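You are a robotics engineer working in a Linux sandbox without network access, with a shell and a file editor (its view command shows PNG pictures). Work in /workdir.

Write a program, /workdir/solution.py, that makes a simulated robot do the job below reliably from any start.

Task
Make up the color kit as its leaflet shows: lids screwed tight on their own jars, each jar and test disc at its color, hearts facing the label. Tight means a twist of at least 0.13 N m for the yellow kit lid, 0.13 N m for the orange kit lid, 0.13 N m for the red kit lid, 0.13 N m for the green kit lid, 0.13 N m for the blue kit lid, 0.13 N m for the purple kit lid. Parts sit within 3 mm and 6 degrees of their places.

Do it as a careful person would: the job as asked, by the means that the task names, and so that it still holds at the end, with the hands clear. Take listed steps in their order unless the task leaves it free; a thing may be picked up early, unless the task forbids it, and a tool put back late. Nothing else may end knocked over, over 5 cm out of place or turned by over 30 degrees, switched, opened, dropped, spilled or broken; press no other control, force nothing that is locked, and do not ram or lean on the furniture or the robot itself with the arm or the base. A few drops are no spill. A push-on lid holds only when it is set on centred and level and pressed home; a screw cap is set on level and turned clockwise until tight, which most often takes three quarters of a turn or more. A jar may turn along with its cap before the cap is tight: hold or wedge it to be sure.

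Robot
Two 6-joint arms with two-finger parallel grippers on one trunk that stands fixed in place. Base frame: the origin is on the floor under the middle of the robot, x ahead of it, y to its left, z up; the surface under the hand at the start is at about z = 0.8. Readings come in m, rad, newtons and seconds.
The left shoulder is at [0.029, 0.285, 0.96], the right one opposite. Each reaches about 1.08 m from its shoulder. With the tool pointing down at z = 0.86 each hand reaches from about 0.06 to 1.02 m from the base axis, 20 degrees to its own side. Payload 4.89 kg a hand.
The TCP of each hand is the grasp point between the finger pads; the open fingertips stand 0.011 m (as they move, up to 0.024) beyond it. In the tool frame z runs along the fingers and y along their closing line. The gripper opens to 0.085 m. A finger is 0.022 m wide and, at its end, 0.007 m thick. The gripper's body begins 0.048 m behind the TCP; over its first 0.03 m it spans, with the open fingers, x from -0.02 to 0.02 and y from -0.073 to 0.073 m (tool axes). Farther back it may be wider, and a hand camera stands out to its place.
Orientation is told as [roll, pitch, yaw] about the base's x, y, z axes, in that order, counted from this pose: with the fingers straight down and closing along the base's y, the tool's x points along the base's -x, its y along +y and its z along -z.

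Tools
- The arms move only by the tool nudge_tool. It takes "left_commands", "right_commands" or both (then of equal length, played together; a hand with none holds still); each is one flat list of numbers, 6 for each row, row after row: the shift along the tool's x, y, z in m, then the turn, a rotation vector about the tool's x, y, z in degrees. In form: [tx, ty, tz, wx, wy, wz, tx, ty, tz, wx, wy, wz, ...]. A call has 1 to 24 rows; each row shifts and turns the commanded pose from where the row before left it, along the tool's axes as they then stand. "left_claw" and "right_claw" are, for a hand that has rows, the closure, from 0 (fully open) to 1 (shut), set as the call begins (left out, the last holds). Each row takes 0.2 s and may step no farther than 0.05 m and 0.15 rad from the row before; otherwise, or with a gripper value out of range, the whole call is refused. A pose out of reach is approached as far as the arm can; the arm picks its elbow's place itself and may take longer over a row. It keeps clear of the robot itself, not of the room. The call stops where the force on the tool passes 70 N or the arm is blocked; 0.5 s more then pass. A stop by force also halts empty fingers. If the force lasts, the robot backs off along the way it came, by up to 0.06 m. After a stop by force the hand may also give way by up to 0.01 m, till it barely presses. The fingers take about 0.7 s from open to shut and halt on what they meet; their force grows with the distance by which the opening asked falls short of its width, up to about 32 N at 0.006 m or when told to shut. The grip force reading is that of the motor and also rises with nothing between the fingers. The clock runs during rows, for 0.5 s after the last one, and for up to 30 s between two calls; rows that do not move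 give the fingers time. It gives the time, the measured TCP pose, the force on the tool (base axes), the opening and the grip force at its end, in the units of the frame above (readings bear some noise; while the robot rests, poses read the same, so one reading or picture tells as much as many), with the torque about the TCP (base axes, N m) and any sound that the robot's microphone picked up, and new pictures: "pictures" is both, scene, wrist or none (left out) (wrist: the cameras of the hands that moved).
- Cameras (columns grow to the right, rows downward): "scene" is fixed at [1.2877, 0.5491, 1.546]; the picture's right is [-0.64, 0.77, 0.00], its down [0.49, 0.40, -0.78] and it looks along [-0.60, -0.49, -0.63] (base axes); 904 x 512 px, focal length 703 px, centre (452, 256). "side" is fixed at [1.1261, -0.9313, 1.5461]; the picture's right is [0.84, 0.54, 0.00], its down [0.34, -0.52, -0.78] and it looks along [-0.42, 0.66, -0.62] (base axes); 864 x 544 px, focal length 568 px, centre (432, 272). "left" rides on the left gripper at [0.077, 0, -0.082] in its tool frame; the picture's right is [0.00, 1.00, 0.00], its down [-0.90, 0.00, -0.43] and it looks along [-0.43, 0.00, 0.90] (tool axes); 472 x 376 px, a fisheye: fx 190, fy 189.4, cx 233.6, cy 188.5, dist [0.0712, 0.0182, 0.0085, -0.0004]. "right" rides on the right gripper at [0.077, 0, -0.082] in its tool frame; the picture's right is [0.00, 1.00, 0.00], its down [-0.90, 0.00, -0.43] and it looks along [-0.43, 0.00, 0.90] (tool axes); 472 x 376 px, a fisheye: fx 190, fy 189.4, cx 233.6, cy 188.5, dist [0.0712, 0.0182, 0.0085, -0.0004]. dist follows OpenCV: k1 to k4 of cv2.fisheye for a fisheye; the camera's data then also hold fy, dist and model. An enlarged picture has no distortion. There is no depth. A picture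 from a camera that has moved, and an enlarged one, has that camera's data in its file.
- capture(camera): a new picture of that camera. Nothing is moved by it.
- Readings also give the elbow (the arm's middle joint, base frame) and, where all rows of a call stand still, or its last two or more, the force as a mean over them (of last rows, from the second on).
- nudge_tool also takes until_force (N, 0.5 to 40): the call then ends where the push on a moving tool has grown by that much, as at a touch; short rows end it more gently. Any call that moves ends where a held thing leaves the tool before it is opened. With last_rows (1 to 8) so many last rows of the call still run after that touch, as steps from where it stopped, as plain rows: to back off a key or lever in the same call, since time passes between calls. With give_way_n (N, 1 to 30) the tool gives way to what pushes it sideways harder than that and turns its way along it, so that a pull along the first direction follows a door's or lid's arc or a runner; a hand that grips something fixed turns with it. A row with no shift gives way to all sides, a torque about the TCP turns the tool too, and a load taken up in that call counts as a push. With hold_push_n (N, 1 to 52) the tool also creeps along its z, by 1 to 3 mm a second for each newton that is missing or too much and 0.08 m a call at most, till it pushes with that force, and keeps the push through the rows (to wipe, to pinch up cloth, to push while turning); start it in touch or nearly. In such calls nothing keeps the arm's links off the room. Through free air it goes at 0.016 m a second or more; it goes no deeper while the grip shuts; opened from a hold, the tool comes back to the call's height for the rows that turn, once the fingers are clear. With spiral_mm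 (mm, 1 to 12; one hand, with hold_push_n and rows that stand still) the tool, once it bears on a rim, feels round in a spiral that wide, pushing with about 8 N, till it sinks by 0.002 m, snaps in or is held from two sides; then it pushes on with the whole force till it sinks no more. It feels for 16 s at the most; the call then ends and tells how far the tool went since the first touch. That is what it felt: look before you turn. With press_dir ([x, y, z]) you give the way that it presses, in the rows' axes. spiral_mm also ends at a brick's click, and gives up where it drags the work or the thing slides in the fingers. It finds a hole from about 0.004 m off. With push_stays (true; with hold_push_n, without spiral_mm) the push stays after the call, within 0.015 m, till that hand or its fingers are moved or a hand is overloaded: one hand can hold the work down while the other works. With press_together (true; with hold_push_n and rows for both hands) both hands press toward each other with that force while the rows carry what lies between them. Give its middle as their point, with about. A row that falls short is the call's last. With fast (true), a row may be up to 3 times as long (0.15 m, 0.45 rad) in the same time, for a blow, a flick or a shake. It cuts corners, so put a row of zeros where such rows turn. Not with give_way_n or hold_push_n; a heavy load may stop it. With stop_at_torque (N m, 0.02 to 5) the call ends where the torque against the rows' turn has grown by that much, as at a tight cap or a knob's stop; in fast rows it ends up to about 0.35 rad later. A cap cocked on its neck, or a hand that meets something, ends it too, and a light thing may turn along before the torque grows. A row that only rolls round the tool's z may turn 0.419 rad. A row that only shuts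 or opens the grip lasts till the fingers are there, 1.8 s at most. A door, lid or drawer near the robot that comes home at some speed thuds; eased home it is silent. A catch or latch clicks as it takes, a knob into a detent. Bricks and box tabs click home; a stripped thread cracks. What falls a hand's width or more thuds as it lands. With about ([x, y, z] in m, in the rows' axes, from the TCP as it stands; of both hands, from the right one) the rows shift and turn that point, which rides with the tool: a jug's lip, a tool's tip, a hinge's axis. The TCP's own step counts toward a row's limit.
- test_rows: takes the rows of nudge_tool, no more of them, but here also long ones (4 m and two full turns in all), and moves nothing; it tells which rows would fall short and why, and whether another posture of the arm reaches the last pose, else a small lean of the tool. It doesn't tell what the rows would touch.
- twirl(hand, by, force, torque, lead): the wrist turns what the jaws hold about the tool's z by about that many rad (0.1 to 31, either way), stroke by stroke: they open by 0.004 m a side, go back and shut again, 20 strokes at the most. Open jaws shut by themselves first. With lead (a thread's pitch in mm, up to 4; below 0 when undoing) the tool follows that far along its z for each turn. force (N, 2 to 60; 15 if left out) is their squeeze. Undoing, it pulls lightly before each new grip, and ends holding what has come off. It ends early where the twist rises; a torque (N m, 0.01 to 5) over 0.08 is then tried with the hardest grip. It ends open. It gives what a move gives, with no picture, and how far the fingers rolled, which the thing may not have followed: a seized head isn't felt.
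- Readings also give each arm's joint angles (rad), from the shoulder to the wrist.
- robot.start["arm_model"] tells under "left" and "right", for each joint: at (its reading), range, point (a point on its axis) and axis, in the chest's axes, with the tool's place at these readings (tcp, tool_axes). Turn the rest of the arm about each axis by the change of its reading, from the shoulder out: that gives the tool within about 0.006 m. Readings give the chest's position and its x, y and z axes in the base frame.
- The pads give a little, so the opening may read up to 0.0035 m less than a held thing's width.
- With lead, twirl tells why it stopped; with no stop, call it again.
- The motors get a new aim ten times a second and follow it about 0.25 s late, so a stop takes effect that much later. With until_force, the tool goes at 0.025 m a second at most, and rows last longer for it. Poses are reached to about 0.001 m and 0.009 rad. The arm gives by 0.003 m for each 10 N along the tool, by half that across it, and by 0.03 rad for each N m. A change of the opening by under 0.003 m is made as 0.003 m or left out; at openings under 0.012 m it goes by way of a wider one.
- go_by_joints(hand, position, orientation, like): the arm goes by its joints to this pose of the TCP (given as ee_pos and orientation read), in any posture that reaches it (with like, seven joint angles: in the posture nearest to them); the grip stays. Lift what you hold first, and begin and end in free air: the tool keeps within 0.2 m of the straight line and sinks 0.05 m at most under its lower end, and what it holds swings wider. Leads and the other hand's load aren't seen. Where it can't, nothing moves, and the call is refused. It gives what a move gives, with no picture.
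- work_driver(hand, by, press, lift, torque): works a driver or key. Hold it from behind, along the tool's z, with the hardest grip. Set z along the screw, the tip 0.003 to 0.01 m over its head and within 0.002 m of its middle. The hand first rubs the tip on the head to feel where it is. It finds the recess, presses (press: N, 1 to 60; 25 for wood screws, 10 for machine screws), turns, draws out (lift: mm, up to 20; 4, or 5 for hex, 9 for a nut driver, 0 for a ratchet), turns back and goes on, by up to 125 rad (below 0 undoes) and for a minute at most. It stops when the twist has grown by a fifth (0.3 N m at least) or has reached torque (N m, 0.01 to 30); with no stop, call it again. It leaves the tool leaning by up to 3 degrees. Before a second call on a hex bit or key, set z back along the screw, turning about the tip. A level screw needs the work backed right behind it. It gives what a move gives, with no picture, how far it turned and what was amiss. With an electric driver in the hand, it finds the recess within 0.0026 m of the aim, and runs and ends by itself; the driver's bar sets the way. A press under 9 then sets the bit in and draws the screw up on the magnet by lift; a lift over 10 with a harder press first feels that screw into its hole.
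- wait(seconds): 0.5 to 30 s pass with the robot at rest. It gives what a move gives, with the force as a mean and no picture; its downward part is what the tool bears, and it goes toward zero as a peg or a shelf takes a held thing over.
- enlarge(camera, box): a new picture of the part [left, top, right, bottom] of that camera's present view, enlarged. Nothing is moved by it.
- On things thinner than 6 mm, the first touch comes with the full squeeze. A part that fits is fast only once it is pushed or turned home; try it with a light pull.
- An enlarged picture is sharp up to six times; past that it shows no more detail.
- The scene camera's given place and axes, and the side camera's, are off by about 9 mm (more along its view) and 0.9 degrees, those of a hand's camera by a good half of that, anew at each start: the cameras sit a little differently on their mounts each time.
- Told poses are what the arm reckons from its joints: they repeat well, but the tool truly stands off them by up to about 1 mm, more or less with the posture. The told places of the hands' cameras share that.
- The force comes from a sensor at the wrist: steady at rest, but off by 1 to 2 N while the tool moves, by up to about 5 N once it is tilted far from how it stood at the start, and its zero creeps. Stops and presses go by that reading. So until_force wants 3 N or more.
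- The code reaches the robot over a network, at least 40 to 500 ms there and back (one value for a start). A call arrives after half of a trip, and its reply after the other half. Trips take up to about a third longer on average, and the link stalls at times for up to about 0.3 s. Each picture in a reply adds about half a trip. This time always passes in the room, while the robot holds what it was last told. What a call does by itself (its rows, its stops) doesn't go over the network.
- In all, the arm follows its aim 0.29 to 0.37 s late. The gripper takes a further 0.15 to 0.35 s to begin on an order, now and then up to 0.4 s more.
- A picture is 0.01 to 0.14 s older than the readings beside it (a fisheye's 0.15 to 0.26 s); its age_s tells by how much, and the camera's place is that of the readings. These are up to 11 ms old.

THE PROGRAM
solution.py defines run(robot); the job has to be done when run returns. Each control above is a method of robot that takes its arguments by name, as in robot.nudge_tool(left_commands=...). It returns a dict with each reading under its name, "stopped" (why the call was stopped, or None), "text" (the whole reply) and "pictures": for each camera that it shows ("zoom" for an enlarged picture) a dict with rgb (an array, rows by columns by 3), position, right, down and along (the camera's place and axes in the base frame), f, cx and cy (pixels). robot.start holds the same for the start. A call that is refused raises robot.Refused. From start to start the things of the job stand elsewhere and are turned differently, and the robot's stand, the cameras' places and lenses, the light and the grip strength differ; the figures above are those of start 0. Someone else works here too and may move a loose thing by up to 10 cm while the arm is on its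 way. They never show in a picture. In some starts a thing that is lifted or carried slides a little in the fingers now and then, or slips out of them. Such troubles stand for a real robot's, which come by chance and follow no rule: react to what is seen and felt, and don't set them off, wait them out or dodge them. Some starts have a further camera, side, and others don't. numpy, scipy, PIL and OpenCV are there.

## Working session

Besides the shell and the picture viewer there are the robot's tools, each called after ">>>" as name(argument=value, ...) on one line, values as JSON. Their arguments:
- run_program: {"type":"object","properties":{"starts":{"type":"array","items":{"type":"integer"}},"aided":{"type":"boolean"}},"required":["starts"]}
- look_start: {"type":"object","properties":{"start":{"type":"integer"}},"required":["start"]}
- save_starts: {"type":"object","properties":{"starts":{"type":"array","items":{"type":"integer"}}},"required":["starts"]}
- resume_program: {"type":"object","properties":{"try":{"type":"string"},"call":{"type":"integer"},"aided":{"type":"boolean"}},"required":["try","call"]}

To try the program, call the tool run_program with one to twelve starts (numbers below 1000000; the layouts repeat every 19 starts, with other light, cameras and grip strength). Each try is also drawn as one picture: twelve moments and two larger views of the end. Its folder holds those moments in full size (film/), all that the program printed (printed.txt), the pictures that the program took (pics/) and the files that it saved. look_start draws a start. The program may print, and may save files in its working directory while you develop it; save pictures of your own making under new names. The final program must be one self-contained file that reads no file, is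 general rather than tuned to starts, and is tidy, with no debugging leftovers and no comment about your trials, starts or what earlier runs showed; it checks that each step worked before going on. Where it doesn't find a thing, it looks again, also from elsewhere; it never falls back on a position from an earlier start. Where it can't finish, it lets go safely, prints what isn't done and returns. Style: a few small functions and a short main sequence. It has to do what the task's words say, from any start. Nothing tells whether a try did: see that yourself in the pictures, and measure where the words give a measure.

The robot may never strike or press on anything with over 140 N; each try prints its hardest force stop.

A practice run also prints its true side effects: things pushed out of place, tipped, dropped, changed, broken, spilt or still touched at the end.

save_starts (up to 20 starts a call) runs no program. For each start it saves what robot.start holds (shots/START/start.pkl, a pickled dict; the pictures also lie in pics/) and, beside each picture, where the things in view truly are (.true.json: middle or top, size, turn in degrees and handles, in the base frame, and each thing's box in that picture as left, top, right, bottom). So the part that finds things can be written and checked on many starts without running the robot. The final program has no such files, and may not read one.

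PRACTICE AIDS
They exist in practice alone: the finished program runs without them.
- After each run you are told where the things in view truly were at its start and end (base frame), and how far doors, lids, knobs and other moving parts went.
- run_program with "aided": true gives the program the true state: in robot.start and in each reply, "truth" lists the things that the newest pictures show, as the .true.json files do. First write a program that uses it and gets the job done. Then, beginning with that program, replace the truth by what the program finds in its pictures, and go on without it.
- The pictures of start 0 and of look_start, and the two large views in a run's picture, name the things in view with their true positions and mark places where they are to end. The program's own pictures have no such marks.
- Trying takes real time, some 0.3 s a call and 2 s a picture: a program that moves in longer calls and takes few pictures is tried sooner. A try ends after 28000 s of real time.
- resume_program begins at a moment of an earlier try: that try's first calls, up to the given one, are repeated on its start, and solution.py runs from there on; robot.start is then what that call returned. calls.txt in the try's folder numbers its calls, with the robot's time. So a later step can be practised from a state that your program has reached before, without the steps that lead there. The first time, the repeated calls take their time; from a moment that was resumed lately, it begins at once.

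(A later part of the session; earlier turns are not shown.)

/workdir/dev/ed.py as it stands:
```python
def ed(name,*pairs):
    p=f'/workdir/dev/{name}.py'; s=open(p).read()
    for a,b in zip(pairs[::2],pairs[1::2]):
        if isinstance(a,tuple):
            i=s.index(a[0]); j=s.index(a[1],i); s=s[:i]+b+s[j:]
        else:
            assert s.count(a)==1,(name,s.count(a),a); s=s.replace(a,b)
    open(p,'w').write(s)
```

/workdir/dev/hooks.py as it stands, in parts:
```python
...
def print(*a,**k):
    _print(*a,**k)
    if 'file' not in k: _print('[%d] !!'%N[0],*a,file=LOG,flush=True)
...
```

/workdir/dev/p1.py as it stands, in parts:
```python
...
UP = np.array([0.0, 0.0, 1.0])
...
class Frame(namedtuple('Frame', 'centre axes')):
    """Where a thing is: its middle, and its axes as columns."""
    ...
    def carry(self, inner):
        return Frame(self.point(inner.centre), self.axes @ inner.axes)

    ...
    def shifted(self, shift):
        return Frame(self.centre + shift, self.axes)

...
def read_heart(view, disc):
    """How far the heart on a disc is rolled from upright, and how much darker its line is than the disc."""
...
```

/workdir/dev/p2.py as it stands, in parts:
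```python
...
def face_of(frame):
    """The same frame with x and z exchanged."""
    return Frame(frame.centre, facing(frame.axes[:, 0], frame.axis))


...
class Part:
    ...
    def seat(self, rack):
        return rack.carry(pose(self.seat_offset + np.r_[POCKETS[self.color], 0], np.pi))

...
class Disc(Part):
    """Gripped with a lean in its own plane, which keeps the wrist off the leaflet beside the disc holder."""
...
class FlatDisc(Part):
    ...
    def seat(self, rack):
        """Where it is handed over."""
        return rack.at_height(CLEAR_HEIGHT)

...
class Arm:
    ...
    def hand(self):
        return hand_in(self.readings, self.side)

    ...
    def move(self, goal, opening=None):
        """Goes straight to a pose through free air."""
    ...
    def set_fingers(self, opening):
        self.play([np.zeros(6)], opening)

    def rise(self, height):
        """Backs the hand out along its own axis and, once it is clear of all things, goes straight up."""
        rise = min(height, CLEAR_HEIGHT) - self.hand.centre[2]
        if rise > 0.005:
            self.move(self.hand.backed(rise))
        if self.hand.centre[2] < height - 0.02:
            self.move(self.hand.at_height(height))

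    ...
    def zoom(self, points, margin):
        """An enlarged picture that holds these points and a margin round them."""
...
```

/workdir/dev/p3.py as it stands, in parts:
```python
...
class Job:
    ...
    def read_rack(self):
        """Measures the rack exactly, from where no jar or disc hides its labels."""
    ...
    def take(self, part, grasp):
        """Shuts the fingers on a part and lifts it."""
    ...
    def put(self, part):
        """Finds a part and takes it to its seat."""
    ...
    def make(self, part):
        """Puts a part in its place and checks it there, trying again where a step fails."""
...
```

```bash
cd /workdir; cat dev/p2.py
```

```text
def off_rack(rack, points):
    """How far these points lie beside the rack."""
    return np.linalg.norm(np.maximum(np.abs(rack.local(points)[..., :2]) - RACK_HALF, 0), axis=-1)


# ---------------------------------------------------------------- the parts

def grip(tips, width, yaw=180, pitch=0, roll=0):
    """The hand in a part's frame, with its fingertips at this point. They swing on an arc as they shut."""
    reach = np.sqrt(0.0575 ** 2 - (width / 2 - 0.0055) ** 2) - 0.0335
    axes = turn(np.radians(yaw) * UP) @ turn(np.radians([roll, pitch, 0]))
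    return Frame(tips + reach * axes[:, 2], axes)


def face_of(frame):
    """The same frame with x and z exchanged."""
    return Frame(frame.centre, facing(frame.axes[:, 0], frame.axis))


def viewpoint(centre, yaw, roll=0.0):
    """The hand's pose from which its camera sees this point from close by."""
    return pose(centre, yaw).rolled(roll).carry(pose((-0.045, 0, 0.085)))


class Part:
    """A part of the kit. Its z is its axis; its x points to the eye and, in the rack, to the label.

    Its heights are where its middle may rest: on the board and, once it was handled, in or on the rack.
    Its outline's score counts in units of its good score; a faint one is still worth a closer look.
    Its slack is how far above its seat it may stop and still be past the seat's rim.
    Its floor, if it has one, is how far below the grasp the open fingers touch what it lies on.
    """
    spread, held_spread = (0.004, 0.004, 0.0015, 0.15, 0.15, 0.01), None
    good_score, faint = 0.4, 0.6
    margin, play, lift, floor = 0.04, 0.015, 0.05, 0.0
    shades = SHADES

    def __init__(self, color):
        self.color, self.shade = color, self.shades.get(color, color)
        self.handled, self.done = False, False
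        self.askew, self.misses = None, []

    def __str__(self):
        return f'{self.color} {type(self).__name__.lower()}'

    def seat(self, rack):
        return rack.carry(pose(self.seat_offset + np.r_[POCKETS[self.color], 0], np.pi))

    def likely_heights(self):
        return self.heights if self.handled else self.heights[:1]

    def variants(self, frame):
        """The ways in which the part may rest near this frame."""
        return [frame.settled()]

    def guesses(self, patch):
        """The frames in which the part may stand to make this patch of color."""
        return self.variants(patch.at_height(self.heights[0]))

    def seen_from(self, frame, eye):
        return Frame(frame.centre, facing(frame.axis, eye - frame.centre))

    def confirm(self, view, frame):
        """The fitted frame, corrected by the part's face, and how well that face suits the part (0 to 1)."""
        return frame, 1.0

    def viewpoint(self, frame, side):
        return viewpoint(frame.centre, 0.0)

    def grips_for(self, frame):
        return self.grips

    def stances(self, frame, side):
        """Frames of the part to lay a grip on, the preferred ones first."""
        yaws = np.radians(sorted(range(-45, 135, 15), key=lambda yaw: abs(yaw - 60)))
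        return [pose(frame.centre, side * yaw + np.pi, frame.lean) for yaw in yaws]

    def held(self, frame, grip):
        """The hand in the frame that the part is to have in its seat."""
        return grip

    def sits(self, frame, seat):
        shift = seat.local(frame.centre)
        return np.hypot(*shift[:2]) < 0.0045 and -0.006 < shift[2] < self.slack + 0.0005 and frame.tilt < 0.14


class Jar(Part):
    outline = [(None, np.vstack([arc(0.0157, 0.0022, 110, 250), arc(0.0163, 0.014, -56, 56)]))]
    heights, patch_height, patch_size = (0.818, 0.828, 0.835), 0.824, ((22, 26), (46, 58))
    good_score, held_spread = 0.22, (0.002, 0.0007, 0.001, 0.02, 0.15, 0.01)
    seat_offset, slack = np.array([0, 0, 0.007]), 0.004
    width = 0.037
    grips = [grip((0, 0, -0.0016), width)]

    def variants(self, frame):
        """It may also hang over the board's far edge."""
        return [pose(frame.centre), pose(frame.centre, lean=(0, 0.3, 0))]

    def confirm(self, view, frame):
        """No dark print shows on its paint, and the part that is seen through its mouth is of one even color."""
        top = level_grid(np.zeros(3), (0.009, 0.006), 0.0005)
        dark, bright = np.percentile(view.sample(frame.point(top + 0.0022 * UP)).max(-1), (4, 50))
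        paint = cv2.blur(view.sample(frame.point(top + (0.008 + 0.375 * top[..., :1]) * UP)), (3, 3))
        usual = np.median(paint, (0, 1))
        uneven = np.percentile(np.linalg.norm(paint - usual, axis=-1), 90) / (np.linalg.norm(usual) + 1e-3)
        return frame, (color_mask(paint, self.shade, 0.8).mean() > 0.7 and dark > 0.7 * bright) * (1 - 2 * uneven)


class Lid(Part):
    outline = [(None, arc(0.0163, 0.005, 0, 359))]
    heights, patch_height, patch_size = (0.809, 0.826, 0.842), 0.814, ((22, 26), (46, 58))
    spread, held_spread = (0.004, 0.004, 0.0013, 0.12, 0.12, 0.01), Jar.held_spread
    floor = 0.0045
    seat_offset, slack = np.array([0, 0, 0.0214]), 0.0022
    width = 0.038
    grips = [grip((0, 0, -0.0032), width)]

    def confirm(self, view, frame):
        """A white number tag covers its middle."""
        tag = view.sample(frame.point(level_grid(0.005 * UP, (0.005, 0.005), 0.0005)))
        return frame, color_mask(tag, self.shade).mean() < 0.5


class Disc(Part):
    """Gripped with a lean in its own plane, which keeps the wrist off the leaflet beside the disc holder."""
    outline = [(None, arc(0.01587, 0, -10, 190)[:, [2, 0, 1, 5, 3, 4]])]
    heights, patch_height, patch_size = (0.8267,), 0.831, ((2, 20), (36, 44))
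    spread = (0.004, 0.004, 0.0002, 0.001, 0.06, 0.1)
    good_score, faint, play = 0.18, 0.13, 0.012
    shades = DISC_SHADES
    seat_offset, slack = np.array([-0.037, 0, 0.0067]), 0.007
    width = 0.002
    grips = [grip((0, -0.0015, 0.0033), width, yaw=-90, pitch=35), grip((0, -0.001, 0.0023), width, yaw=-90, pitch=20)]

    def seen_from(self, frame, eye):
        frame = frame.rolled(-frame.roll)
        return frame if frame.local(eye)[0] > 0 else frame.carry(pose(np.zeros(3), np.pi))

    def confirm(self, view, frame):
        """Its rim alone, without the heart, makes only a faint sight."""
        roll, depth = read_heart(view, frame)
        return frame.rolled(roll if depth > 0.4 else 0.0), np.interp(depth, (0.2, 0.3), (0.15, 1.0))

    def viewpoint(self, frame, side):
        return viewpoint(frame.centre, frame.yaw + np.pi, -0.6 if side < 0 else 0.0)

    def stances(self, frame, side):
        """The fingers set it upright about its lower edge. Its roll is undone by leaning less, here or at the seat."""
        upright = pose(frame.centre + 0.015 * frame.axes[2, 0] * heading(frame.yaw), frame.yaw)
        return [upright.rolled(np.clip(frame.roll, -0.5, 0))]

    def held(self, frame, grip):
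        return pose(np.zeros(3)).rolled(-np.clip(frame.roll, 0, 0.5)).carry(grip)

    def sits(self, frame, seat):
        """It stands in its slot, along which it is free to roll, with its heart toward the label."""
        shift, turned = seat.local(frame.centre), wrap(frame.yaw - seat.yaw)
        return np.all(np.abs(shift[:2]) < (0.006, 0.0045)) and abs(turned) < 0.12


class FlatDisc(Part):
    """A disc that fell and lies with its heart up. The very fingertips pinch it by its edge."""
    outline = [(None, arc(0.01587, 0.001, 0, 359))]
    heights, patch_height, patch_size = (0.822, 0.807, 0.845), 0.818, ((18, 26), (38, 42))
    spread = (0.004, 0.004, 0.0013, 0.12, 0.12, 0.01)
    good_score, play, floor = 0.3, 0.009, 0.0006
    width = 0.0317
    grips = [grip((0, 0, -0.0006), width)]

    def __init__(self, upright):
        super().__init__(upright.color)
        self.upright, self.handled, self.misses = upright, True, upright.misses

    def seat(self, rack):
        """Where it is handed over."""
        return rack.at_height(CLEAR_HEIGHT)

    def confirm(self, view, frame):
        return frame, read_heart(view, face_of(frame))[1] > 0.3


class Block(Part):
    """Gripped by its ends, with a lean away from the leaflet."""
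    outline = [(None, rectangle((0, 0, 0.006), 0.0347, 0.0058))]
    heights, patch_height, patch_size = (0.811, 0.825), 0.815, ((7, 58), (34, 100))
    spread = (0.004, 0.004, 0.0015, 0.02, 0.02, 0.1)
    good_score, faint = 0.27, 0.85
    margin, lift, slack = 0.055, 0.07, 0.0018
    width = 0.0697
    grips = [grip((0, 0.005, 0.0045), width, yaw=-90, pitch=35)]

    def seat(self, rack):
        return rack.carry(pose((-0.030, -0.0881, 0.003), np.pi))

    def guesses(self, patch):
        return [pose(patch.centre, patch.yaw + np.pi / 2).at_height(self.heights[0])]

    def seen_from(self, frame, eye):
        return frame

    def viewpoint(self, frame, side):
        return self.stances(frame, side)[0].carry(self.grips[0]).backed(0.06)

    def stances(self, frame, side):
        return [pose(frame.centre, wrap(frame.yaw + 0.7, np.pi) - 0.7 + np.pi)]

    def sits(self, frame, seat):
        return super().sits(frame, seat) and abs(wrap(frame.yaw - seat.yaw, np.pi)) < 0.08


class Bottle(Part):
    """Gripped from well to its side, which keeps the wrist off the leaflet."""
    outline = [(None, np.vstack([flanks(0.0139, -0.022, 0.004), arc(0.0135, -0.0283, -49, 49, -UP)])),
               (None, arc(0.0122, 0.016, -49, 49, UP)), ('white', arc(0.0114, 0.0283, 110, 250))]
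    heights, patch_height, patch_size = (0.833, 0.84, 0.849), 0.824, ((12, 22), (40, 75))
    spread = (0.005, 0.005, 0.002, 0.15, 0.15, 0.01)
    good_score, margin, slack = 0.33, 0.05, 0.006
    width = 0.0276
    grips = [grip((0.0045, 0, -0.001), width, pitch=52)]

    def seat(self, rack):
        return rack.carry(pose((0.0478, -0.0878, 0.018), -np.pi / 2))

    def confirm(self, view, frame):
        """Its body is colored from flank to flank."""
        wall = np.array([arc(0.0125, z, -84, 84)[:, :3] for z in np.linspace(-0.015, 0.009, 9)])
        return frame, color_mask(view.sample(frame.point(wall)), self.shade, 0.8).mean() > 0.72

    def viewpoint(self, frame, side):
        return pose(frame.centre, -np.pi / 2).carry(self.grips[0]).backed(0.055)

    def stances(self, frame, side):
        return [pose(frame.centre, -np.pi / 2, frame.lean * (frame.tilt > 0.14))]


class LyingBottle(Bottle):
    """A bottle that lies on a free spot, from where the usual grip stands it up."""
    outline = [(None, flanks(0.0139, -0.022, 0.004)), Bottle.outline[1], ('white', flanks(0.0114, 0.019, 0.027))]
    heights, patch_height, patch_size = (0.82,), 0.82, ((20, 30), (42, 65))
    spread = (0.005, 0.005, 0.0002, 0.15, 0.02, 0.01)
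    lift = 0.1

    def viewpoint(self, frame, side):
        return viewpoint(frame.centre, 0.0)

    def stances(self, frame, side):
        return [Frame(frame.centre, facing(unit(frame.axis * (1, 1, 0)), -UP))]


class FallenBottle(LyingBottle):
    """A bottle that lies anywhere. It is first laid on a free spot, with its cap toward the left arm."""
    heights = (0.82, 0.814, 0.835)
    spread = (0.005, 0.005, 0.001, 0.15, 0.02, 0.01)

    def __init__(self, color, spot):
        super().__init__(color)
        self.spot, self.handled = spot, True

    def seat(self, rack):
        return Frame(self.spot, facing(heading(2.6), -UP)).at_height(self.heights[0])

    def guesses(self, patch):
        return [Frame(patch.centre + 0.006 * way, facing(way, -UP)) for way in (patch.axes[:, 1], -patch.axes[:, 1])]

    def grips_for(self, frame):
        """The hand leans away from the leaflet, with its camera uppermost."""
        stance = self.stances(frame, 1)[0]
        lean, roll = np.clip(50 * stance.axis @ heading(2.3), -35, 35), 8 * stance.axes[1, 1]
        yaw, pitch = (0, lean - 90) if lean > 0 else (180, 90 - lean)
        return [pose(np.zeros(3), -np.radians(roll)).carry(grip((0.0025, 0, -0.006), self.width, yaw, pitch))]

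    def viewpoint(self, frame, side):
        return self.stances(frame, side)[0].carry(self.grips_for(frame)[0]).backed(0.08)


def fit_part(view, part, guess, spread):
    """Two frames near the guess, with scores of which 1 is good: one keeps its lean and is favoured, one is free."""
    start = part.seen_from(guess, view.eye.centre)
    for freedom, favour in (0.1, 1.0), (1.0, 0.87):
        frame, scores = fit_outline(view, part.outline, part.shade, start,
                                    np.multiply(spread, (1, 1, 1, freedom, freedom, 1)))
        yield frame, favour * np.mean(scores) / part.good_score


def best_fit(fits):
    return max(fits, key=lambda fit: fit[1])


def candidates(view, rack, part):
    """Patches of the part's color and size that the camera sees fairly steeply, the likeliest first."""
    def distance(a, b):
        return np.linalg.norm((a.centre - b.centre)[:2])

    points = level_grid(rack.at_height(part.patch_height).centre, (0.22, 0.55), 0.001)
    rgb, found = view.sample(points), []
    for strictness in 1.0, 0.8, 1.2:
        mask = color_mask(rgb, part.shade, strictness).astype(np.uint8)
        mask = cv2.morphologyEx(mask, cv2.MORPH_CLOSE, np.ones((3, 3)))
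        cv2.drawContours(mask, cv2.findContours(mask, cv2.RETR_EXTERNAL, cv2.CHAIN_APPROX_SIMPLE)[0], -1, 1, -1)
        for patch in sorted(patches(mask, points, *part.patch_size), key=lambda patch: distance(patch, view.eye)):
            if distance(patch, view.eye) < 0.32 and all(distance(patch, other) > 0.008 for other in found):
                found.append(patch)
    return [patch for patch in found if part.handled or off_rack(rack, patch.centre)]


def colored(rgb):
    return np.any([color_mask(rgb, shade) for shade in [*SHADES.values(), 'graphite']], 0)


def clutter(view, rack, frame):
    """Points of the things that stand round a part."""
    points = level_grid(frame.at_height(RACK_TOP).centre, (0.09, 0.09), 0.003).reshape(1, -1, 3)
    if off_rack(rack, frame.centre):
        taken = colored(view.sample(points)) | (off_rack(rack, points) == 0)
    else:
        taken = cdist(rack.local(points)[0, :, :2], list(POCKETS.values())).min(1)[None] < Lid.width / 2
    return list(points[taken & (np.linalg.norm((points - frame.centre)[..., :2], axis=-1) > 0.032)])


def free_spot(view, rack):
    """The point of the board, left of the rack, that lies farthest from all that is not bare wood."""
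    points = level_grid(rack.at_height(BOARD_TOP).centre + (0, 0.25, 0), (0.16, 0.16), 0.002)
    rgb = view.sample(points)
    bare = color_mask(rgb, WOOD) & ~colored(rgb) & (off_rack(rack, points) > 0)
    room = cv2.distanceTransform(np.pad(cv2.medianBlur(bare.astype(np.uint8), 5), 1), cv2.DIST_L2, 3)[1:-1, 1:-1]
    if room.max() < 20:
        raise Trouble('no room on the board')
    return points[np.unravel_index(room.argmax(), room.shape)]


def best_grasp(grasps, obstacles, misses):
    """The pose of the hand, unlike those that missed, whose fingers have the most room and close most nearly level."""
    def merit(hand):
        fingers = hand.point([(x, y, -0.02) for x in (-0.011, 0.011) for y in (-0.045, -0.034, 0.034, 0.045)])
        room = cdist(fingers[:, :2], np.reshape(obstacles, (-1, 3))[:, :2]).min(initial=0.04)
        alike = sum(abs(wrap(hand.yaw - miss.yaw, np.pi)) < 0.6 for miss in misses)
        return -alike, round(room - 0.1 * abs(hand.axes[2, 1]), 2)

    return max(grasps, key=merit)


# ---------------------------------------------------------------- an arm

def hand_in(readings, side):
    """The hand's frame: at the grasp point, with z up the wrist and y along the fingers' closing line."""
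    axes = Rotation.from_euler('xyz', readings[f'{side}_orientation']).as_matrix()
    return Frame(np.array(readings[f'{side}_ee_pos']), axes)


class Arm:
    """One arm with its gripper and camera."""

    def __init__(self, robot, side, readings):
        self.robot, self.side, self.readings = robot, side, readings
        self.sign = 1 if side == 'left' else -1
        self.shoulder = np.add(robot.start['arm_model'][side]['point'][0], robot.start['chest position'])
        self.first_picture, self.first_hand = robot.start['pictures'][side], hand_in(robot.start, side)
        self.gains, self.mount, self.view = white_balance(self.first_picture), np.zeros(6), None

    def call(self, tool, **args):
        try:
            reply = getattr(self.robot, tool)(**args)
        except self.robot.Refused as refusal:
            raise Trouble(f'{tool} was refused: {refusal}') from refusal
        self.readings.update(reply)
        return reply

    def read(self, name):
        return np.array(self.readings[f'{self.side}_{name}'])

    @property
    def hand(self):
        return hand_in(self.readings, self.side)

    @property
    def middle_yaw(self):
        """The hand's yaw with the wrist in the middle of its range."""
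        return -self.sign * self.read('joint angles')[0]

    def reach(self, hands):
        """How far the wrist has to go from the shoulder for these poses."""
        return max(np.linalg.norm(hand.point(0.26 * UP) - self.shoulder) for hand in hands)

    def holds(self, part):
        return max(part.width - 0.004, 0.0005) < self.read('gripper_width') < part.width + 0.003

    def play(self, rows, opening=None, **options):
        """Runs rows, in as many calls as they need; returns why they were stopped, or None."""
        if opening is not None:
            options[f'{self.side}_claw'] = float(np.clip(1 - opening / FULL_OPENING, 0, 1))
        for first in range(0, len(rows), 24):
            options[f'{self.side}_commands'] = np.ravel(rows[first:first + 24]).astype(float).tolist()
            stopped = self.call('nudge_tool', **options)['stopped']
            if stopped:
                return stopped
        return None

    def rows_through(self, legs, swing):
        """Rows that take the hand through (pose, step length) legs without overwinding the wrist."""
        def numbers(frame, near):
            return np.r_[frame.centre, near + wrap(frame.yaw - near), frame.lean]

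        rows, axes = [], self.hand.axes @ TOOL_DOWN
        last = numbers(self.hand, self.middle_yaw + self.sign * self.read('joint angles')[6])
        for goal, step in legs:
            change = numbers(goal, self.middle_yaw) - last
            length = max(np.linalg.norm(change[:3]) / step, (abs(change[3]) + np.linalg.norm(change[4:])) / swing)
            count = max(1, int(np.ceil(length)))
            for _ in range(count):
                last = last + change / count
                ahead = pose(last[:3], last[3], last[4:]).axes @ TOOL_DOWN
                rows.append(np.r_[axes.T @ change[:3] / count, Rotation.from_matrix(axes.T @ ahead).as_rotvec(True)])
                axes = ahead
        return rows

    def move(self, goal, opening=None):
        """Goes straight to a pose through free air."""
        for _ in range(2):
            rows = self.rows_through([(goal, 0.045)], 0.3) + [np.zeros(6)]
            stopped = self.play(rows, opening, fast=bool(np.linalg.norm(np.array(rows)[:, 3:], axis=1).max() > 8.5))
            if not stopped:
                return
            if 'left the tool' not in stopped:
                break
        raise Trouble(f'the {self.side} arm was stopped: {stopped}')

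    def feel(self, *legs):
        """Goes slowly through (pose, step length) legs; tells whether the hand touched something."""
        return bool(self.play(self.rows_through(legs, 0.1), until_force=4))

    def push_down(self, rows, **options):
        self.play([np.zeros(6)] * rows, hold_push_n=8, press_dir=(self.hand.axes[2] @ -TOOL_DOWN).tolist(), **options)

    def set_fingers(self, opening):
        self.play([np.zeros(6)], opening)

    def rise(self, height):
        """Backs the hand out along its own axis and, once it is clear of all things, goes straight up."""
        rise = min(height, CLEAR_HEIGHT) - self.hand.centre[2]
        if rise > 0.005:
            self.move(self.hand.backed(rise))
        if self.hand.centre[2] < height - 0.02:
            self.move(self.hand.at_height(height))

    def travel(self, goal, opening=None):
        """Goes to a pose over the things on the table."""
        self.rise(goal.centre[2])
        if self.hand.centre[2] > goal.centre[2] + 0.06:
            self.move(goal.at_height(self.hand.centre[2]), opening)
        self.move(goal, opening)

    def park(self):
        self.travel(pose((0.42, self.sign * 0.48, 1.15)))

    def look(self):
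        return View(self.call('capture', camera=self.side)['pictures'][self.side], self.gains, self.mount)

    def zoom(self, points, margin):
        """An enlarged picture that holds these points and a margin round them."""
        lens, ride = dict(self.first_picture), self.hand.axes @ self.first_hand.axes.T
        lens.update({k: ride @ lens[k] for k in ('right', 'down', 'along')}, position=self.hand.point(CAMERA_ON_HAND))
        points = np.reshape(points, (-1, 3))
        uv = View(lens, self.gains, self.mount).project(points)
        pad = margin * lens['f'] / np.linalg.norm(points.mean(0) - lens['position'])
        size = np.array(lens['rgb'].shape[1::-1])
        box = np.r_[np.clip(uv.min(0) - pad, 0, size - 40), np.clip(uv.max(0) + pad, 40, size)]
        reply = self.call('enlarge', camera=self.side, box=box.round().astype(int).tolist())
        self.view = View(reply['pictures']['zoom'], self.gains, self.mount)
        return self.view
```

```bash
cd /workdir; cat dev/p3.py; cat dev/xr.py; cat dev/hooks.py; cat dev/mk.py; cat dev/build.sh
```

```text
# ---------------------------------------------------------------- the job

class Job:
    """The two arms, of which one works at a time, and what is known of the rack."""

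    def __init__(self, robot):
        readings = dict(robot.start)
        self.arms = self.right, self.left = [Arm(robot, side, readings) for side in ('right', 'left')]
        self.arm, self.rack = None, None
        self.lookouts = list(LOOKOUTS)

    def other(self, arm):
        return self.right if arm is self.left else self.left

    def use(self, arm):
        """Hands the table over to this arm."""
        if arm is not self.arm:
            self.other(arm).park()
            self.arm = arm
        return arm

    def arm_for(self, hands):
        """The left arm, which is clear of the leaflet, if it reaches these poses; else the one with the shorter way."""
        if self.left.reach(hands) < EASY_REACH:
            return self.left
        return min(self.arms, key=lambda arm: arm.reach(hands))

    def labels(self):
        return self.rack.point(list(LABELS.values()))

    def search_rack(self):
        """Finds the rack roughly, from where the hand is or else from higher up."""
        for x, y in (None, None), (0.65, 0.0), (0.55, 0.12), (0.75, -0.1), (0.5, -0.1):
            if x is not None:
                self.arm.travel(pose((x, y, 1.1)))
            rack = spot_rack(self.arm.look())
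            if rack:
                self.rack = rack
                return
        raise Trouble('the rack is not in sight')

    def calibrate(self):
        """Learns how the working arm's camera sits on its hand, from five views of the labels."""
        for _ in range(4):
            self.search_rack()
            sightings = []
            for yaw, y, z in CALIBRATION_VIEWS:
                self.arm.travel(pose(self.labels().mean(0) + 0.047 * heading(yaw) + (0, y, 0), yaw).at_height(z))
                view = self.arm.zoom(self.labels(), 0.035)
                self.rack = spot_rack(view) or self.rack
                sightings.append((view, read_labels(view, self.rack)))
            if all(len(marks) >= 4 for _, marks in sightings):
                mount, misfit = fit_mount(sightings, self.rack)
                if misfit < 0.3:
                    self.arm.mount = mount
                    return
        raise Trouble(f'the {self.arm.side} camera could not be calibrated')

    def read_rack(self):
        """Measures the rack exactly, from where no jar or disc hides its labels."""
        for z in CLEAR_HEIGHT, CLEAR_HEIGHT, 0.98, 1.04:
            self.arm.travel(self.rack.carry(pose((0.037, 0.028, z - RACK_TOP))))
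            view = self.arm.zoom(self.labels(), 0.035)
            marks = read_labels(view, self.rack)
            if len(marks) >= 3:
                self.rack = fit_rack(view, self.rack, marks)
                if np.abs(label_errors(view, self.rack, marks)).mean() < 0.4:
                    return
            self.search_rack()
        raise Trouble('the labels of the rack cannot be read')

    def rack_stands(self):
        """Tells whether some label is in sight, and those in sight are where the rack was last seen."""
        view = self.arm.zoom(self.labels(), 0.04)
        marks = read_labels(view, self.rack)
        return bool(marks) and np.abs(label_errors(view, self.rack, marks)).mean() < 1.0

    def sight(self, part, guesses, heights=None):
        """The frame near these guesses, at any of these heights, that fits an enlarged picture best; its score."""
        view, fits = self.arm.zoom([guess.centre for guess in guesses], part.margin), []
        if heights:
            guesses = [guess.slid(view.eye.centre, z) for guess in guesses for z in heights]
        for guess in guesses:
            for frame, score in fit_part(view, part, guess, part.spread):
                frame, suits = part.confirm(view, frame)
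                fits.append((frame, suits * score))
        return best_fit(fits)

    def side_of(self, frame):
        return 1 if frame.centre[1] > self.rack.centre[1] or not off_rack(self.rack, frame.centre) else -1

    def inspect(self, part, guess, least, heights=None):
        """Measures a part from close by; None if it does not show there with this score."""
        self.arm.travel(part.viewpoint(guess, self.side_of(guess)), opening=0.07)
        frame, score = self.sight(part, part.variants(guess), heights)
        return frame if score > least else None

    def measure(self, part, guess):
        """Measures a part that is to be taken. Where its height is open, a second line of sight fixes it."""
        heights = part.likely_heights()
        frame = self.inspect(part, guess, 0.8, heights)
        if not frame or len(heights) == 1:
            return frame
        eye = self.arm.view.eye.centre
        self.arm.travel(viewpoint(frame.centre, 0.9 * self.side_of(frame)))
        again, score = self.sight(part, [frame.slid(eye, z) for z in heights])
        if score < part.faint:
            return frame
        return frame.slid(eye, crossing_height(eye, frame.centre, self.arm.view.eye.centre, again.centre))

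    def look_out(self, x, y, z):
        lookout = pose(self.rack.centre + (x, y, 0)).at_height(z)
        self.use(self.arm_for([lookout])).travel(lookout, opening=FULL_OPENING)
        return self.arm.look()

    def leads(self, part):
        """Rough frames of what may be the part, each with the clutter round it: good ones at once, faint ones last."""
        if part.askew:
            yield part.askew, list(part.seat(self.rack).point([(-0.04, 0, 0), (0.04, 0, 0)]))
        faint = []
        for lookout in list(self.lookouts):
            view = self.look_out(*lookout)
            fits = [self.sight(part, part.guesses(patch), part.likely_heights())
                    for patch in candidates(view, self.rack, part)[:6]]
            for frame, score in sorted(fits, key=lambda fit: -fit[1]):
                if score > 1:
                    self.lookouts.sort(key=lambda other: abs(other[1] - lookout[1]))
                    yield frame, clutter(view, self.rack, frame)
                elif score > part.faint:
                    faint.append((score, frame, clutter(view, self.rack, frame)))
        for _, frame, obstacles in sorted(faint, key=lambda lead: -lead[0])[:4]:
            yield frame, obstacles

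    def choose_grip(self, part, frame):
        """The first of the part's grips with which one arm reaches both it and its seat; that arm takes over."""
        side = self.side_of(frame)
        for grip in part.grips_for(frame):
            hands = [end.carry(grip) for end in (part.stances(frame, side)[0], part.seat(self.rack))]
            hands.append(part.viewpoint(frame, side))
            arm = self.arm_for(hands)
            if arm.reach(hands) < FULL_REACH:
                break
        if arm is not self.arm:
            self.use(arm)
            self.read_rack()
        return grip

    def take(self, part, grasp):
        """Shuts the fingers on a part and lifts it."""
        arm, above = self.arm, grasp.backed(0.055)
        arm.move(above, opening=part.width + (0.009 if part.askew or part.misses else part.play))
        part.handled = True
        touched = arm.feel((above, 0.004), (grasp, 0.004), (grasp.backed(-0.011 * bool(part.floor)), 0.002))
        if not touched or arm.hand.centre[2] < grasp.centre[2] + 0.002:
            if part.floor:
                arm.move(arm.hand.backed(part.floor) if touched else grasp)
            arm.set_fingers(0)
        if not arm.holds(part):
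            part.misses.append(grasp)
            raise Trouble('the fingers did not get it')
        arm.move(arm.hand.shifted(0.02 * UP))
        self.check_hold(part)

    def check_hold(self, part):
        if not self.arm.holds(part):
            raise Trouble('not in the fingers')

    def lower(self, part, goal):
        """Lowers the held part to this pose of the hand, feeling round on a rim; tells whether it got there."""
        arm = self.arm
        arm.feel(*[(goal.shifted(z * UP), step) for z, step in ((0.03, 0.004), (0.012, 0.004), (-0.006, 0.002))])
        for rows, options, slack in (8, {}, 0.0015), (2, {'spiral_mm': 3}, part.slack):
            self.check_hold(part)
            if arm.hand.centre[2] > goal.centre[2] + slack:
                arm.push_down(rows, **options)
        return arm.hand.centre[2] < goal.centre[2] + part.slack

    def hover(self, part, held):
        """Carries the held part to a little above its seat."""
        self.arm.travel(part.seat(self.rack).carry(held).shifted(part.lift * UP))
        self.check_hold(part)

    def insert(self, part, held):
        """Lowers the held part into its seat; tells whether it went in."""
        arm = self.arm
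        self.hover(part, held)
        if not self.rack_stands():
            self.read_rack()
            self.hover(part, held)
        if part.held_spread:
            guess = arm.hand.carry(held.inverse())
            frame, score = best_fit(fit_part(arm.zoom(guess.centre, part.margin), part, guess, part.held_spread))
            if score > 0.6:
                held = part.seen_from(frame, arm.hand.point(CAMERA_ON_HAND)).inverse().carry(arm.hand)
        return self.lower(part, part.seat(self.rack).carry(held))

    def let_go(self, part):
        self.arm.set_fingers(part.width + 0.009)
        self.arm.rise(CLEAR_HEIGHT)

    def hand_over(self, flat):
        """The other hand takes a held flat disc by its faces; returns that hand's pose in the disc's frame."""
        giver, taker = self.arm, self.other(self.arm)
        giver.travel(pose(flat.seat(self.rack).centre, taker.sign * np.pi / 2, (taker.sign * np.pi / 4, 0, 0)))
        self.check_hold(flat)
        held = grip((0, 0, 0.0036), Disc.width, 90 * taker.sign)
        grasp = face_of(giver.hand.shifted(-0.021 * giver.hand.axis)).carry(held)
        taker.travel(grasp.backed(0.04), opening=0.02)
        if not taker.feel((grasp, 0.004)):
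            taker.set_fingers(0)
        free = giver if taker.holds(Disc) else taker
        free.set_fingers(free.read('gripper_width') + 0.012)
        free.move(free.hand.backed(0.07))
        free.park()
        if free is taker:
            raise Trouble('the other hand did not get it')
        self.arm = taker
        return held

    def transfer(self, part, grasp, held):
        """Takes a part to its seat; one that will not go in is set back."""
        self.take(part, grasp)
        try:
            if isinstance(part, FlatDisc):
                part, held = part.upright, self.hand_over(part)
            if not any(self.insert(part, held) for _ in range(3)):
                raise Trouble('it does not go into its place')
        except Trouble:
            if self.arm.holds(part):
                self.arm.travel(grasp.shifted(0.02 * UP).backed(0.06))
                self.arm.move(grasp.shifted(0.03 * UP))
                self.lower(part, grasp)
            raise
        finally:
            self.let_go(part)

    def fetch(self, part, leads):
        """Takes a part to its seat from the first of these leads that a close look confirms; tells if one did."""
        for rough, obstacles in leads:
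            grip = self.choose_grip(part, rough)
            frame = self.measure(part, rough)
            if frame:
                grasps = [stance.carry(grip) for stance in part.stances(frame, self.side_of(frame))]
                self.transfer(part, best_grasp(grasps, obstacles, part.misses), part.held(frame, grip))
                return True
        return False

    def stand_up(self, bottle):
        """Takes a bottle that lies to its seat, by way of a free spot; tells whether it was found."""
        bottle.handled = True
        fallen = FallenBottle(bottle.color, free_spot(self.look_out(*LOOKOUTS[0]), self.rack))
        if not self.fetch(fallen, self.leads(fallen)):
            return False
        return self.fetch(LyingBottle(bottle.color), [(fallen.seat(self.rack), [])])

    def put(self, part):
        """Finds a part and takes it to its seat."""
        found = self.fetch(part, self.leads(part))
        if not found and isinstance(part, Disc):
            flat = FlatDisc(part)
            found = self.fetch(flat, self.leads(flat))
        if not found and isinstance(part, Bottle):
            found = self.stand_up(part)
        if not found:
            raise Trouble('not found')

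    def seated(self, part):
        """The part's frame if it sits in its place; one that is there but askew is noted as such."""
        self.read_rack()
        seat = part.seat(self.rack)
        frame = self.inspect(part, seat, part.faint)
        part.askew = None if not frame or part.sits(frame, seat) else frame
        return None if part.askew else frame

    def stroke(self, frame, press):
        """Turns a lid clockwise under the fingertips, whose push also holds the jar; tells whether it is tight."""
        arm = self.arm
        top = pose(frame.point((0, 0, 0.029)), arm.middle_yaw + np.radians(162))
        arm.move(top.shifted(0.012 * UP), opening=0.024)
        if not arm.feel((top.shifted(0.008 * UP), 0.004), (top.shifted(-0.008 * UP), 0.002)):
            raise Trouble('the lid is gone')
        arm.play([np.zeros(6)] * 6, hold_push_n=press)
        stopped = arm.play([(0, 0, 0, 0, 0, 18)] * 18, hold_push_n=press, stop_at_torque=TIGHTENING_TWIST)
        arm.play([(0, 0, -0.025, 0, 0, 0)] * 2)
        return 'torque' in (stopped or '')

    def screw(self, lid):
        """Screws a lid down until two strokes in a row end at the tightening twist."""
        frame, stops = self.seated(lid), 0
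        for press in 25, 40, 40, 40, 40, 40:
            if not frame:
                raise Trouble('not on its jar')
            stops = stops + 1 if self.stroke(frame, press) else 0
            if stops > 1 and frame.centre[2] < lid.seat(self.rack).centre[2] - 0.001:
                return
            frame = self.inspect(lid, frame, lid.faint)
        raise Trouble('it does not get tight')

    def make(self, part):
        """Puts a part in its place and checks it there, trying again where a step fails."""
        for _ in range(ATTEMPTS):
            try:
                if not (part.handled and self.seated(part)):
                    self.put(part)
                if isinstance(part, Lid):
                    self.screw(part)
                if not self.seated(part):
                    raise Trouble('not in its place')
                part.done = True
                return
            except Trouble as trouble:
                print(f'{part}: {trouble}')
                self.arm.set_fingers(part.width + part.play)
                self.arm.rise(CLEAR_HEIGHT)

    def make_all(self, parts):
        """Makes the parts that are not done, then checks all again but the jars, for which their lids vouch."""
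        for part in parts:
            lacks_jar = isinstance(part, Lid) and not any(
                isinstance(jar, Jar) and jar.color == part.color and jar.done for jar in parts)
            if not part.done and not lacks_jar:
                self.make(part)
        for part in parts:
            part.done = part.done and (isinstance(part, Jar) or bool(self.seated(part)))


def run(robot):
    job = Job(robot)
    far_row_first = sorted(POCKETS, key=lambda color: -POCKETS[color][0])
    parts = [*map(Jar, POCKETS), *map(Lid, POCKETS), *map(Disc, far_row_first), Bottle('green'), Block('graphite')]
    try:
        for arm in job.arms:
            job.use(arm)
            job.calibrate()
        job.read_rack()
        for _ in range(2):
            if not all(part.done for part in parts):
                job.make_all(parts)
        job.arm.park()
    except Trouble as trouble:
        print(trouble)
    undone = ', '.join(str(part) for part in parts if not part.done)
    print(f'Not done: {undone}.' if undone else 'The kit is made up.')


def H(p):
    p.handled=True; return p
def run(robot):
    job=restore(robot,{'part': 'x', 'rack': [0.638, 0.046, -0.03], 'arm': 'left', 'arms': {'right': [[1.0490144491195679, 1.003085732460022, 0.9509810209274292], [0.0026494175480844873, -0.0012499897744603736, 0.004289014488008907, -0.00796798218858671, -0.002005225041895503, 0.0032241223670751683]], 'left': [[1.0255489349365234, 1.0101481676101685, 0.9658227562904358], [0.006011270881332569, -0.0012147246740640836, 0.005353714378824159, -0.007930518541276547, -0.0035102655039692043, -0.005664126827790325]]}},496); job.right,job.left=job.arms
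    job.read_rack()
    for color,f in (('red',0.5),('orange',0.75),('yellow',1.0),('purple',0.85),('blue',0.6),('green',0.95)):
        part=Disc(color)
        def transfer(part,grasp,held,f=f):
            job.take(part,grasp); arm=job.arm
            goal=part.seat(job.rack).carry(held).shifted(part.lift*UP); arm.rise(goal.centre[2])
            arm.move(Frame(arm.hand.centre+f*(goal.centre-arm.hand.centre),goal.axes)); arm.set_fingers(0.014); arm.rise(0.95)
        job.transfer=transfer
        job.put(part)
    job.read_rack(); job.arm.travel(pose(job.rack.centre+(0.03,-0.04,0)).at_height(1.0),opening=0.085); job.arm.zoom(job.rack.centre+(0,-0.05,0),0.17)
    for k,t in LAST.items():
        if 'disc' in k: print(t)


# ======== development hooks
import time, pickle, json
T0=time.time(); N=[0]; NP=[0]; LAST={}
np.set_printoptions(suppress=True,linewidth=250)
def fr(f): return '%s y%.1f t%.1f'%((np.array(f.centre)*1000).round(1).tolist(),np.degrees(f.yaw),np.degrees(f.tilt))
def rl(f): return 'roll %.1f lean %.1f'%(np.degrees(f.roll),np.degrees(np.arcsin(f.axes[2,0])))
LOG=open('log.txt','w')
def log(*a): print('[%d]'%N[0],*a,file=LOG,flush=True)
_print=print
def print(*a,**k):
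    _print(*a,**k)
    if 'file' not in k: _print('[%d] !!'%N[0],*a,file=LOG,flush=True)
_call=Arm.call
def call(self,tool,**args):
    r=_call(self,tool,**args); N[0]+=1; h=self.side
    if tool in('capture','enlarge'):
        pic=list(r['pictures'].values())[0]; NP[0]=N[0]
        cv2.imwrite('p%04d.png'%N[0],pic['rgb'][:,:,::-1])
        pickle.dump(dict(pic={k:v for k,v in pic.items() if k!='rgb'},gains=self.gains,mount=self.mount,side=h,rack=tuple(LAST['job'].rack or ()),readings={k:v for k,v in self.readings.items() if k not in('pictures','arm_model')}),open('p%04d.pkl'%N[0],'wb'))
        for k in [k for k in LAST if k!='job']: del LAST[k]
        for t in r.get('truth',[]): LAST[t['name']]=t
    else:
        opts={k:v for k,v in args.items() if k in('until_force','hold_push_n','stop_at_torque','spiral_mm')}
        extra=[x[:110] for x in r['text'].split('\n') if x and not x.startswith(('hardest','stops so','truth','left_','right_','left j','right j','chest','clock','stopped'))]
        if tool=='wait' or 'left the tool' in (r['stopped'] or '') and not opts and 0.0185<r[h+'_gripper_width']<0.026: pass
        elif opts or r['stopped'] or extra or len(args.get(h+'_commands',[]))==6 and h+'_claw' in args:
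            log('   ',h[0],list(opts.values()),fr(self.hand),'F',r[h+'_force'],'Tz',r[h+'_torque'][2],'w',r[h+'_gripper_width'],(r['stopped'] or '').replace('stopped in ','').replace(h+' hand','').replace('the force on the tool changed','F')[:40],extra or '')
    return r
Arm.call=call
_fit=fit_outline
def fit_outline(view,outline,color,guess,spread,count=300):
    f,s=_fit(view,outline,color,guess,spread,count)
    if 0: log('    fit',color,fr(f),np.round(s,2),'d',((f.centre-guess.centre)*1000).round(1))
    return f,s
_fit_part=fit_part
def fit_part(view,part,guess,spread):
    L=list(_fit_part(view,part,guess,spread)); r=best_fit(L)
    if spread is part.held_spread: log('  held %.1f'%r[1],fr(r[0]),'d',((r[0].centre-guess.centre)*1000).round(1))
    return L
_mount=fit_mount
def fit_mount(s,r):
    m,e=_mount(s,r); log('mount',m.round(4),round(e,2),[len(k) for _,k in s]); return m,e
def tname(part):
    k=type(part).__name__
    return {'Jar':'%s kit jar','Lid':'%s kit lid','Disc':'%s test disc','FlatDisc':'%s test disc','Block':'%s block','Bottle':'%s kit bottle','LyingBottle':'%s kit bottle','FallenBottle':'%s kit bottle'}[k]%part.color
def wrapm(name):
    f=getattr(Job,name)
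    def g(self,*a,**k):
        LAST['job']=self
        if name=='make':
            log('==',a[0],'clock',self.arm.readings['clock'],'real %.0f'%(time.time()-T0))
            json.dump(dict(part=str(a[0]),rack=[*self.rack.centre[:2],self.rack.yaw],arm=self.arm.side,arms={s:[x.gains.tolist(),x.mount.tolist()] for x in self.arms for s in [x.side]}),open('state%04d.json'%N[0],'w'))
        r=f(self,*a,**k)
        if name=='read_rack':
            t=LAST.get('color kit rack'); log('  rack',fr(self.rack),t and (t['centre'],t['yaw']))
        if name=='sight':
            t=LAST.get(tname(a[0])); log('  sight %.1f'%r[1],fr(r[0]),rl(r[0]) if isinstance(a[0],Disc) else '',t and ('true',(np.array(t['centre'])*1000).round().tolist(),t['yaw'],t.get('tilt')) or '')
        if name=='measure': log('  measure',r and fr(r))
        if name=='take': log('  grasp',self.arm.side,fr(a[1]),'reach %.2f'%self.arm.reach([a[1]]))
        if name=='seated': log('  seated',a[0],bool(r),r and (a[0].seat(self.rack).local(r.centre)*1000).round(1))
        if name in('insert','stroke','rack_stands'): log('  '+name,r)
        return r
    setattr(Job,name,g)
for n in('make','read_rack','sight','seated','insert','stroke','calibrate','take','rack_stands','measure'): wrapm(n)
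def restore(robot,state,first):
    for s in('left','right'):
        robot.start.setdefault('pictures',{})
    job=Job.__new__(Job); readings=dict(robot.start); job.arms=[]; LAST['job']=job
    for s in('right','left'):
        a=Arm.__new__(Arm); a.robot,a.side,a.readings=robot,s,readings; a.sign=1 if s=='left' else -1
        a.shoulder=np.array([0.06,0.42*a.sign,0.96]); a.gains,a.mount=map(np.array,state['arms'][s]); job.arms.append(a)
        a.view=None; a.first_picture=robot.capture(camera=s)['pictures'][s]; a.first_hand=hand_in(readings,s); N[0]+=1
    N[0]+=first
    job.arm=job.arms[state['arm']=='left']; job.rack=rack_at(*state['rack']); job.lookouts=list(LOOKOUTS)
    return job
import sys,glob,json,subprocess,textwrap
run,call=sys.argv[1],int(sys.argv[2]); code=sys.stdin.read()
f=[f for f in sorted(glob.glob(f'/workdir/runs/{run}/state*.json')) if int(f[-9:-5])<=call][-1]
S=json.load(open(f))
if len(sys.argv)>3: S['arm']=sys.argv[3]
open('/workdir/dev/xr.py','w').write(f"\n\ndef H(p):\n    p.handled=True; return p\ndef run(robot):\n    job=restore(robot,{S!r},{call}); job.right,job.left=job.arms\n"+textwrap.indent(code,'    '))
subprocess.run(['/workdir/dev/build.sh','dev/hooks.py','dev/xr.py'])
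#!/bin/bash
# build.sh [extra files] -> solution.py
cd /workdir; cat dev/p1.py dev/p2.py dev/p3.py "$@" > solution.py; python3 -c "import ast;ast.parse(open('solution.py').read())"; wc -l solution.py
```

```bash
cd /workdir/dev; python3 - <<'E'
from ed import ed
ed('p2',"return frame, read_heart(view, face_of(frame))[1] > 0.3","return frame, np.interp(read_heart(view, face_of(frame))[1], (0.04, 0.12), (0.0, 1.0))")
E
cd /workdir; python3 dev/mk.py 025_start38 496 left <<'E'
job.read_rack()
normal=job.transfer
for color,f in (('orange',0.75),('blue',0.6),('green',0.95)):
    part=Disc(color)
    def transfer(part,grasp,held,f=f):
        job.take(part,grasp); arm=job.arm
        goal=part.seat(job.rack).carry(held).shifted(part.lift*UP); arm.rise(goal.centre[2])
        arm.move(Frame(arm.hand.centre+f*(goal.centre-arm.hand.centre),goal.axes)); arm.set_fingers(0.014); arm.rise(0.95)
    job.transfer=transfer
    job.put(part)
    job.transfer=normal
    job.read_rack(); job.arm.zoom(job.rack.centre+(0,-0.05,0),0.17)
    t=LAST.get(color+' test disc'); print(t)
    ATT=globals(); ATT['ATTEMPTS']=2
    job.make(part); print(part,part.done)
E
ls runs/025_start38/state*
```

```text
1293 solution.py
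runs/025_start38/state0001.json
```

>>> resume_program(try="025_start38", call=496, aided=true)

```text
start 38: the program ran to its end; ended at 1413 s after 297 calls; force stops 0; side effects: none; picture: runs/027_start38/film.png
truly, at the start (base frame, m): color kit rack middle [0.627, 0.05, 0.813], turned -90.0 degrees; yellow kit jar middle [0.647, 0.31, 0.82], turned 30.0 degrees; yellow test disc middle [0.638, -0.233, 0.826], turned -90.0 degrees; orange kit jar middle [0.726, 0.208, 0.82], turned 30.0 degrees; orange test disc middle [0.698, -0.233, 0.826], turned -90.0 degrees; red kit jar middle [0.627, 0.375, 0.82], turned -90.0 degrees; red test disc middle [0.638, -0.123, 0.826], turned -90.0 degrees; green kit jar middle [0.745, 0.378, 0.817], turned -6.0 degrees; green test disc middle [0.698, -0.178, 0.826], turned -90.0 degrees; blue kit jar middle [0.627, 0.231, 0.82], turned -90.0 degrees; blue test disc middle [0.698, -0.123, 0.826], turned -90.0 degrees; purple kit jar middle [0.738, 0.291, 0.819], turned -59.0 degrees; purple test disc middle [0.638, -0.178, 0.826], turned -90.0 degrees; green kit bottle middle [0.725, -0.311, 0.834], turned -45.0 degrees; graphite block middle [0.587, -0.302, 0.812], turned -87.0 degrees; yellow kit lid middle [0.511, -0.111, 0.809], turned 4.0 degrees
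truly, at the end (base frame, m): color kit rack middle [0.648, 0.043, 0.813], turned -95.0 degrees; yellow kit jar middle [0.709, 0.122, 0.828], turned -80.0 degrees; yellow test disc middle [0.639, -0.229, 0.826], turned -92.0 degrees; orange kit jar middle [0.705, 0.067, 0.828], turned -49.0 degrees; orange test disc middle [0.672, -0.009, 0.822], turned -69.0 degrees; red kit jar middle [0.701, 0.011, 0.828], turned 135.0 degrees; red test disc middle [0.644, -0.119, 0.826], turned -92.0 degrees; green kit jar middle [0.632, 0.13, 0.828], turned -17.0 degrees; green test disc middle [0.582, 0.122, 0.822], turned -93.0 degrees; blue kit jar middle [0.626, 0.073, 0.828], turned -140.0 degrees; blue test disc middle [0.614, -0.017, 0.822], turned -68.0 degrees; purple kit jar middle [0.622, 0.018, 0.828], turned -126.0 degrees; purple test disc middle [0.64, -0.174, 0.826], turned -92.0 degrees; green kit bottle middle [0.728, -0.31, 0.834], turned -46.0 degrees; graphite block middle [0.59, -0.3, 0.812], turned -87.0 degrees; yellow kit lid middle [0.709, 0.122, 0.839], turned 151.0 degrees
{'name': 'orange test disc', 'centre': [0.669, 0.001, 0.835], 'size': [0.032, 0.002, 0.032], 'yaw': -50.0, 'tilt': 34, 'foot_top_z': [0.817, 0.854]}
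orange disc: the fingers did not get it
orange disc: the fingers did not get it
orange disc False
{'name': 'blue test disc', 'centre': [0.605, -0.018, 0.822], 'size': [0.032, 0.002, 0.032], 'yaw': -64.0, 'tilt': 90, 'foot_top_z': [0.821, 0.823]}
blue disc: the fingers did not get it
blue disc: the fingers did not get it
blue disc False
{'name': 'green test disc', 'centre': [0.565, 0.119, 0.822], 'size': [0.032, 0.002, 0.032], 'yaw': -90.0, 'tilt': 90, 'foot_top_z': [0.821, 0.823]}
green disc: the fingers did not get it
green disc: the fingers did not get it
green disc False
```

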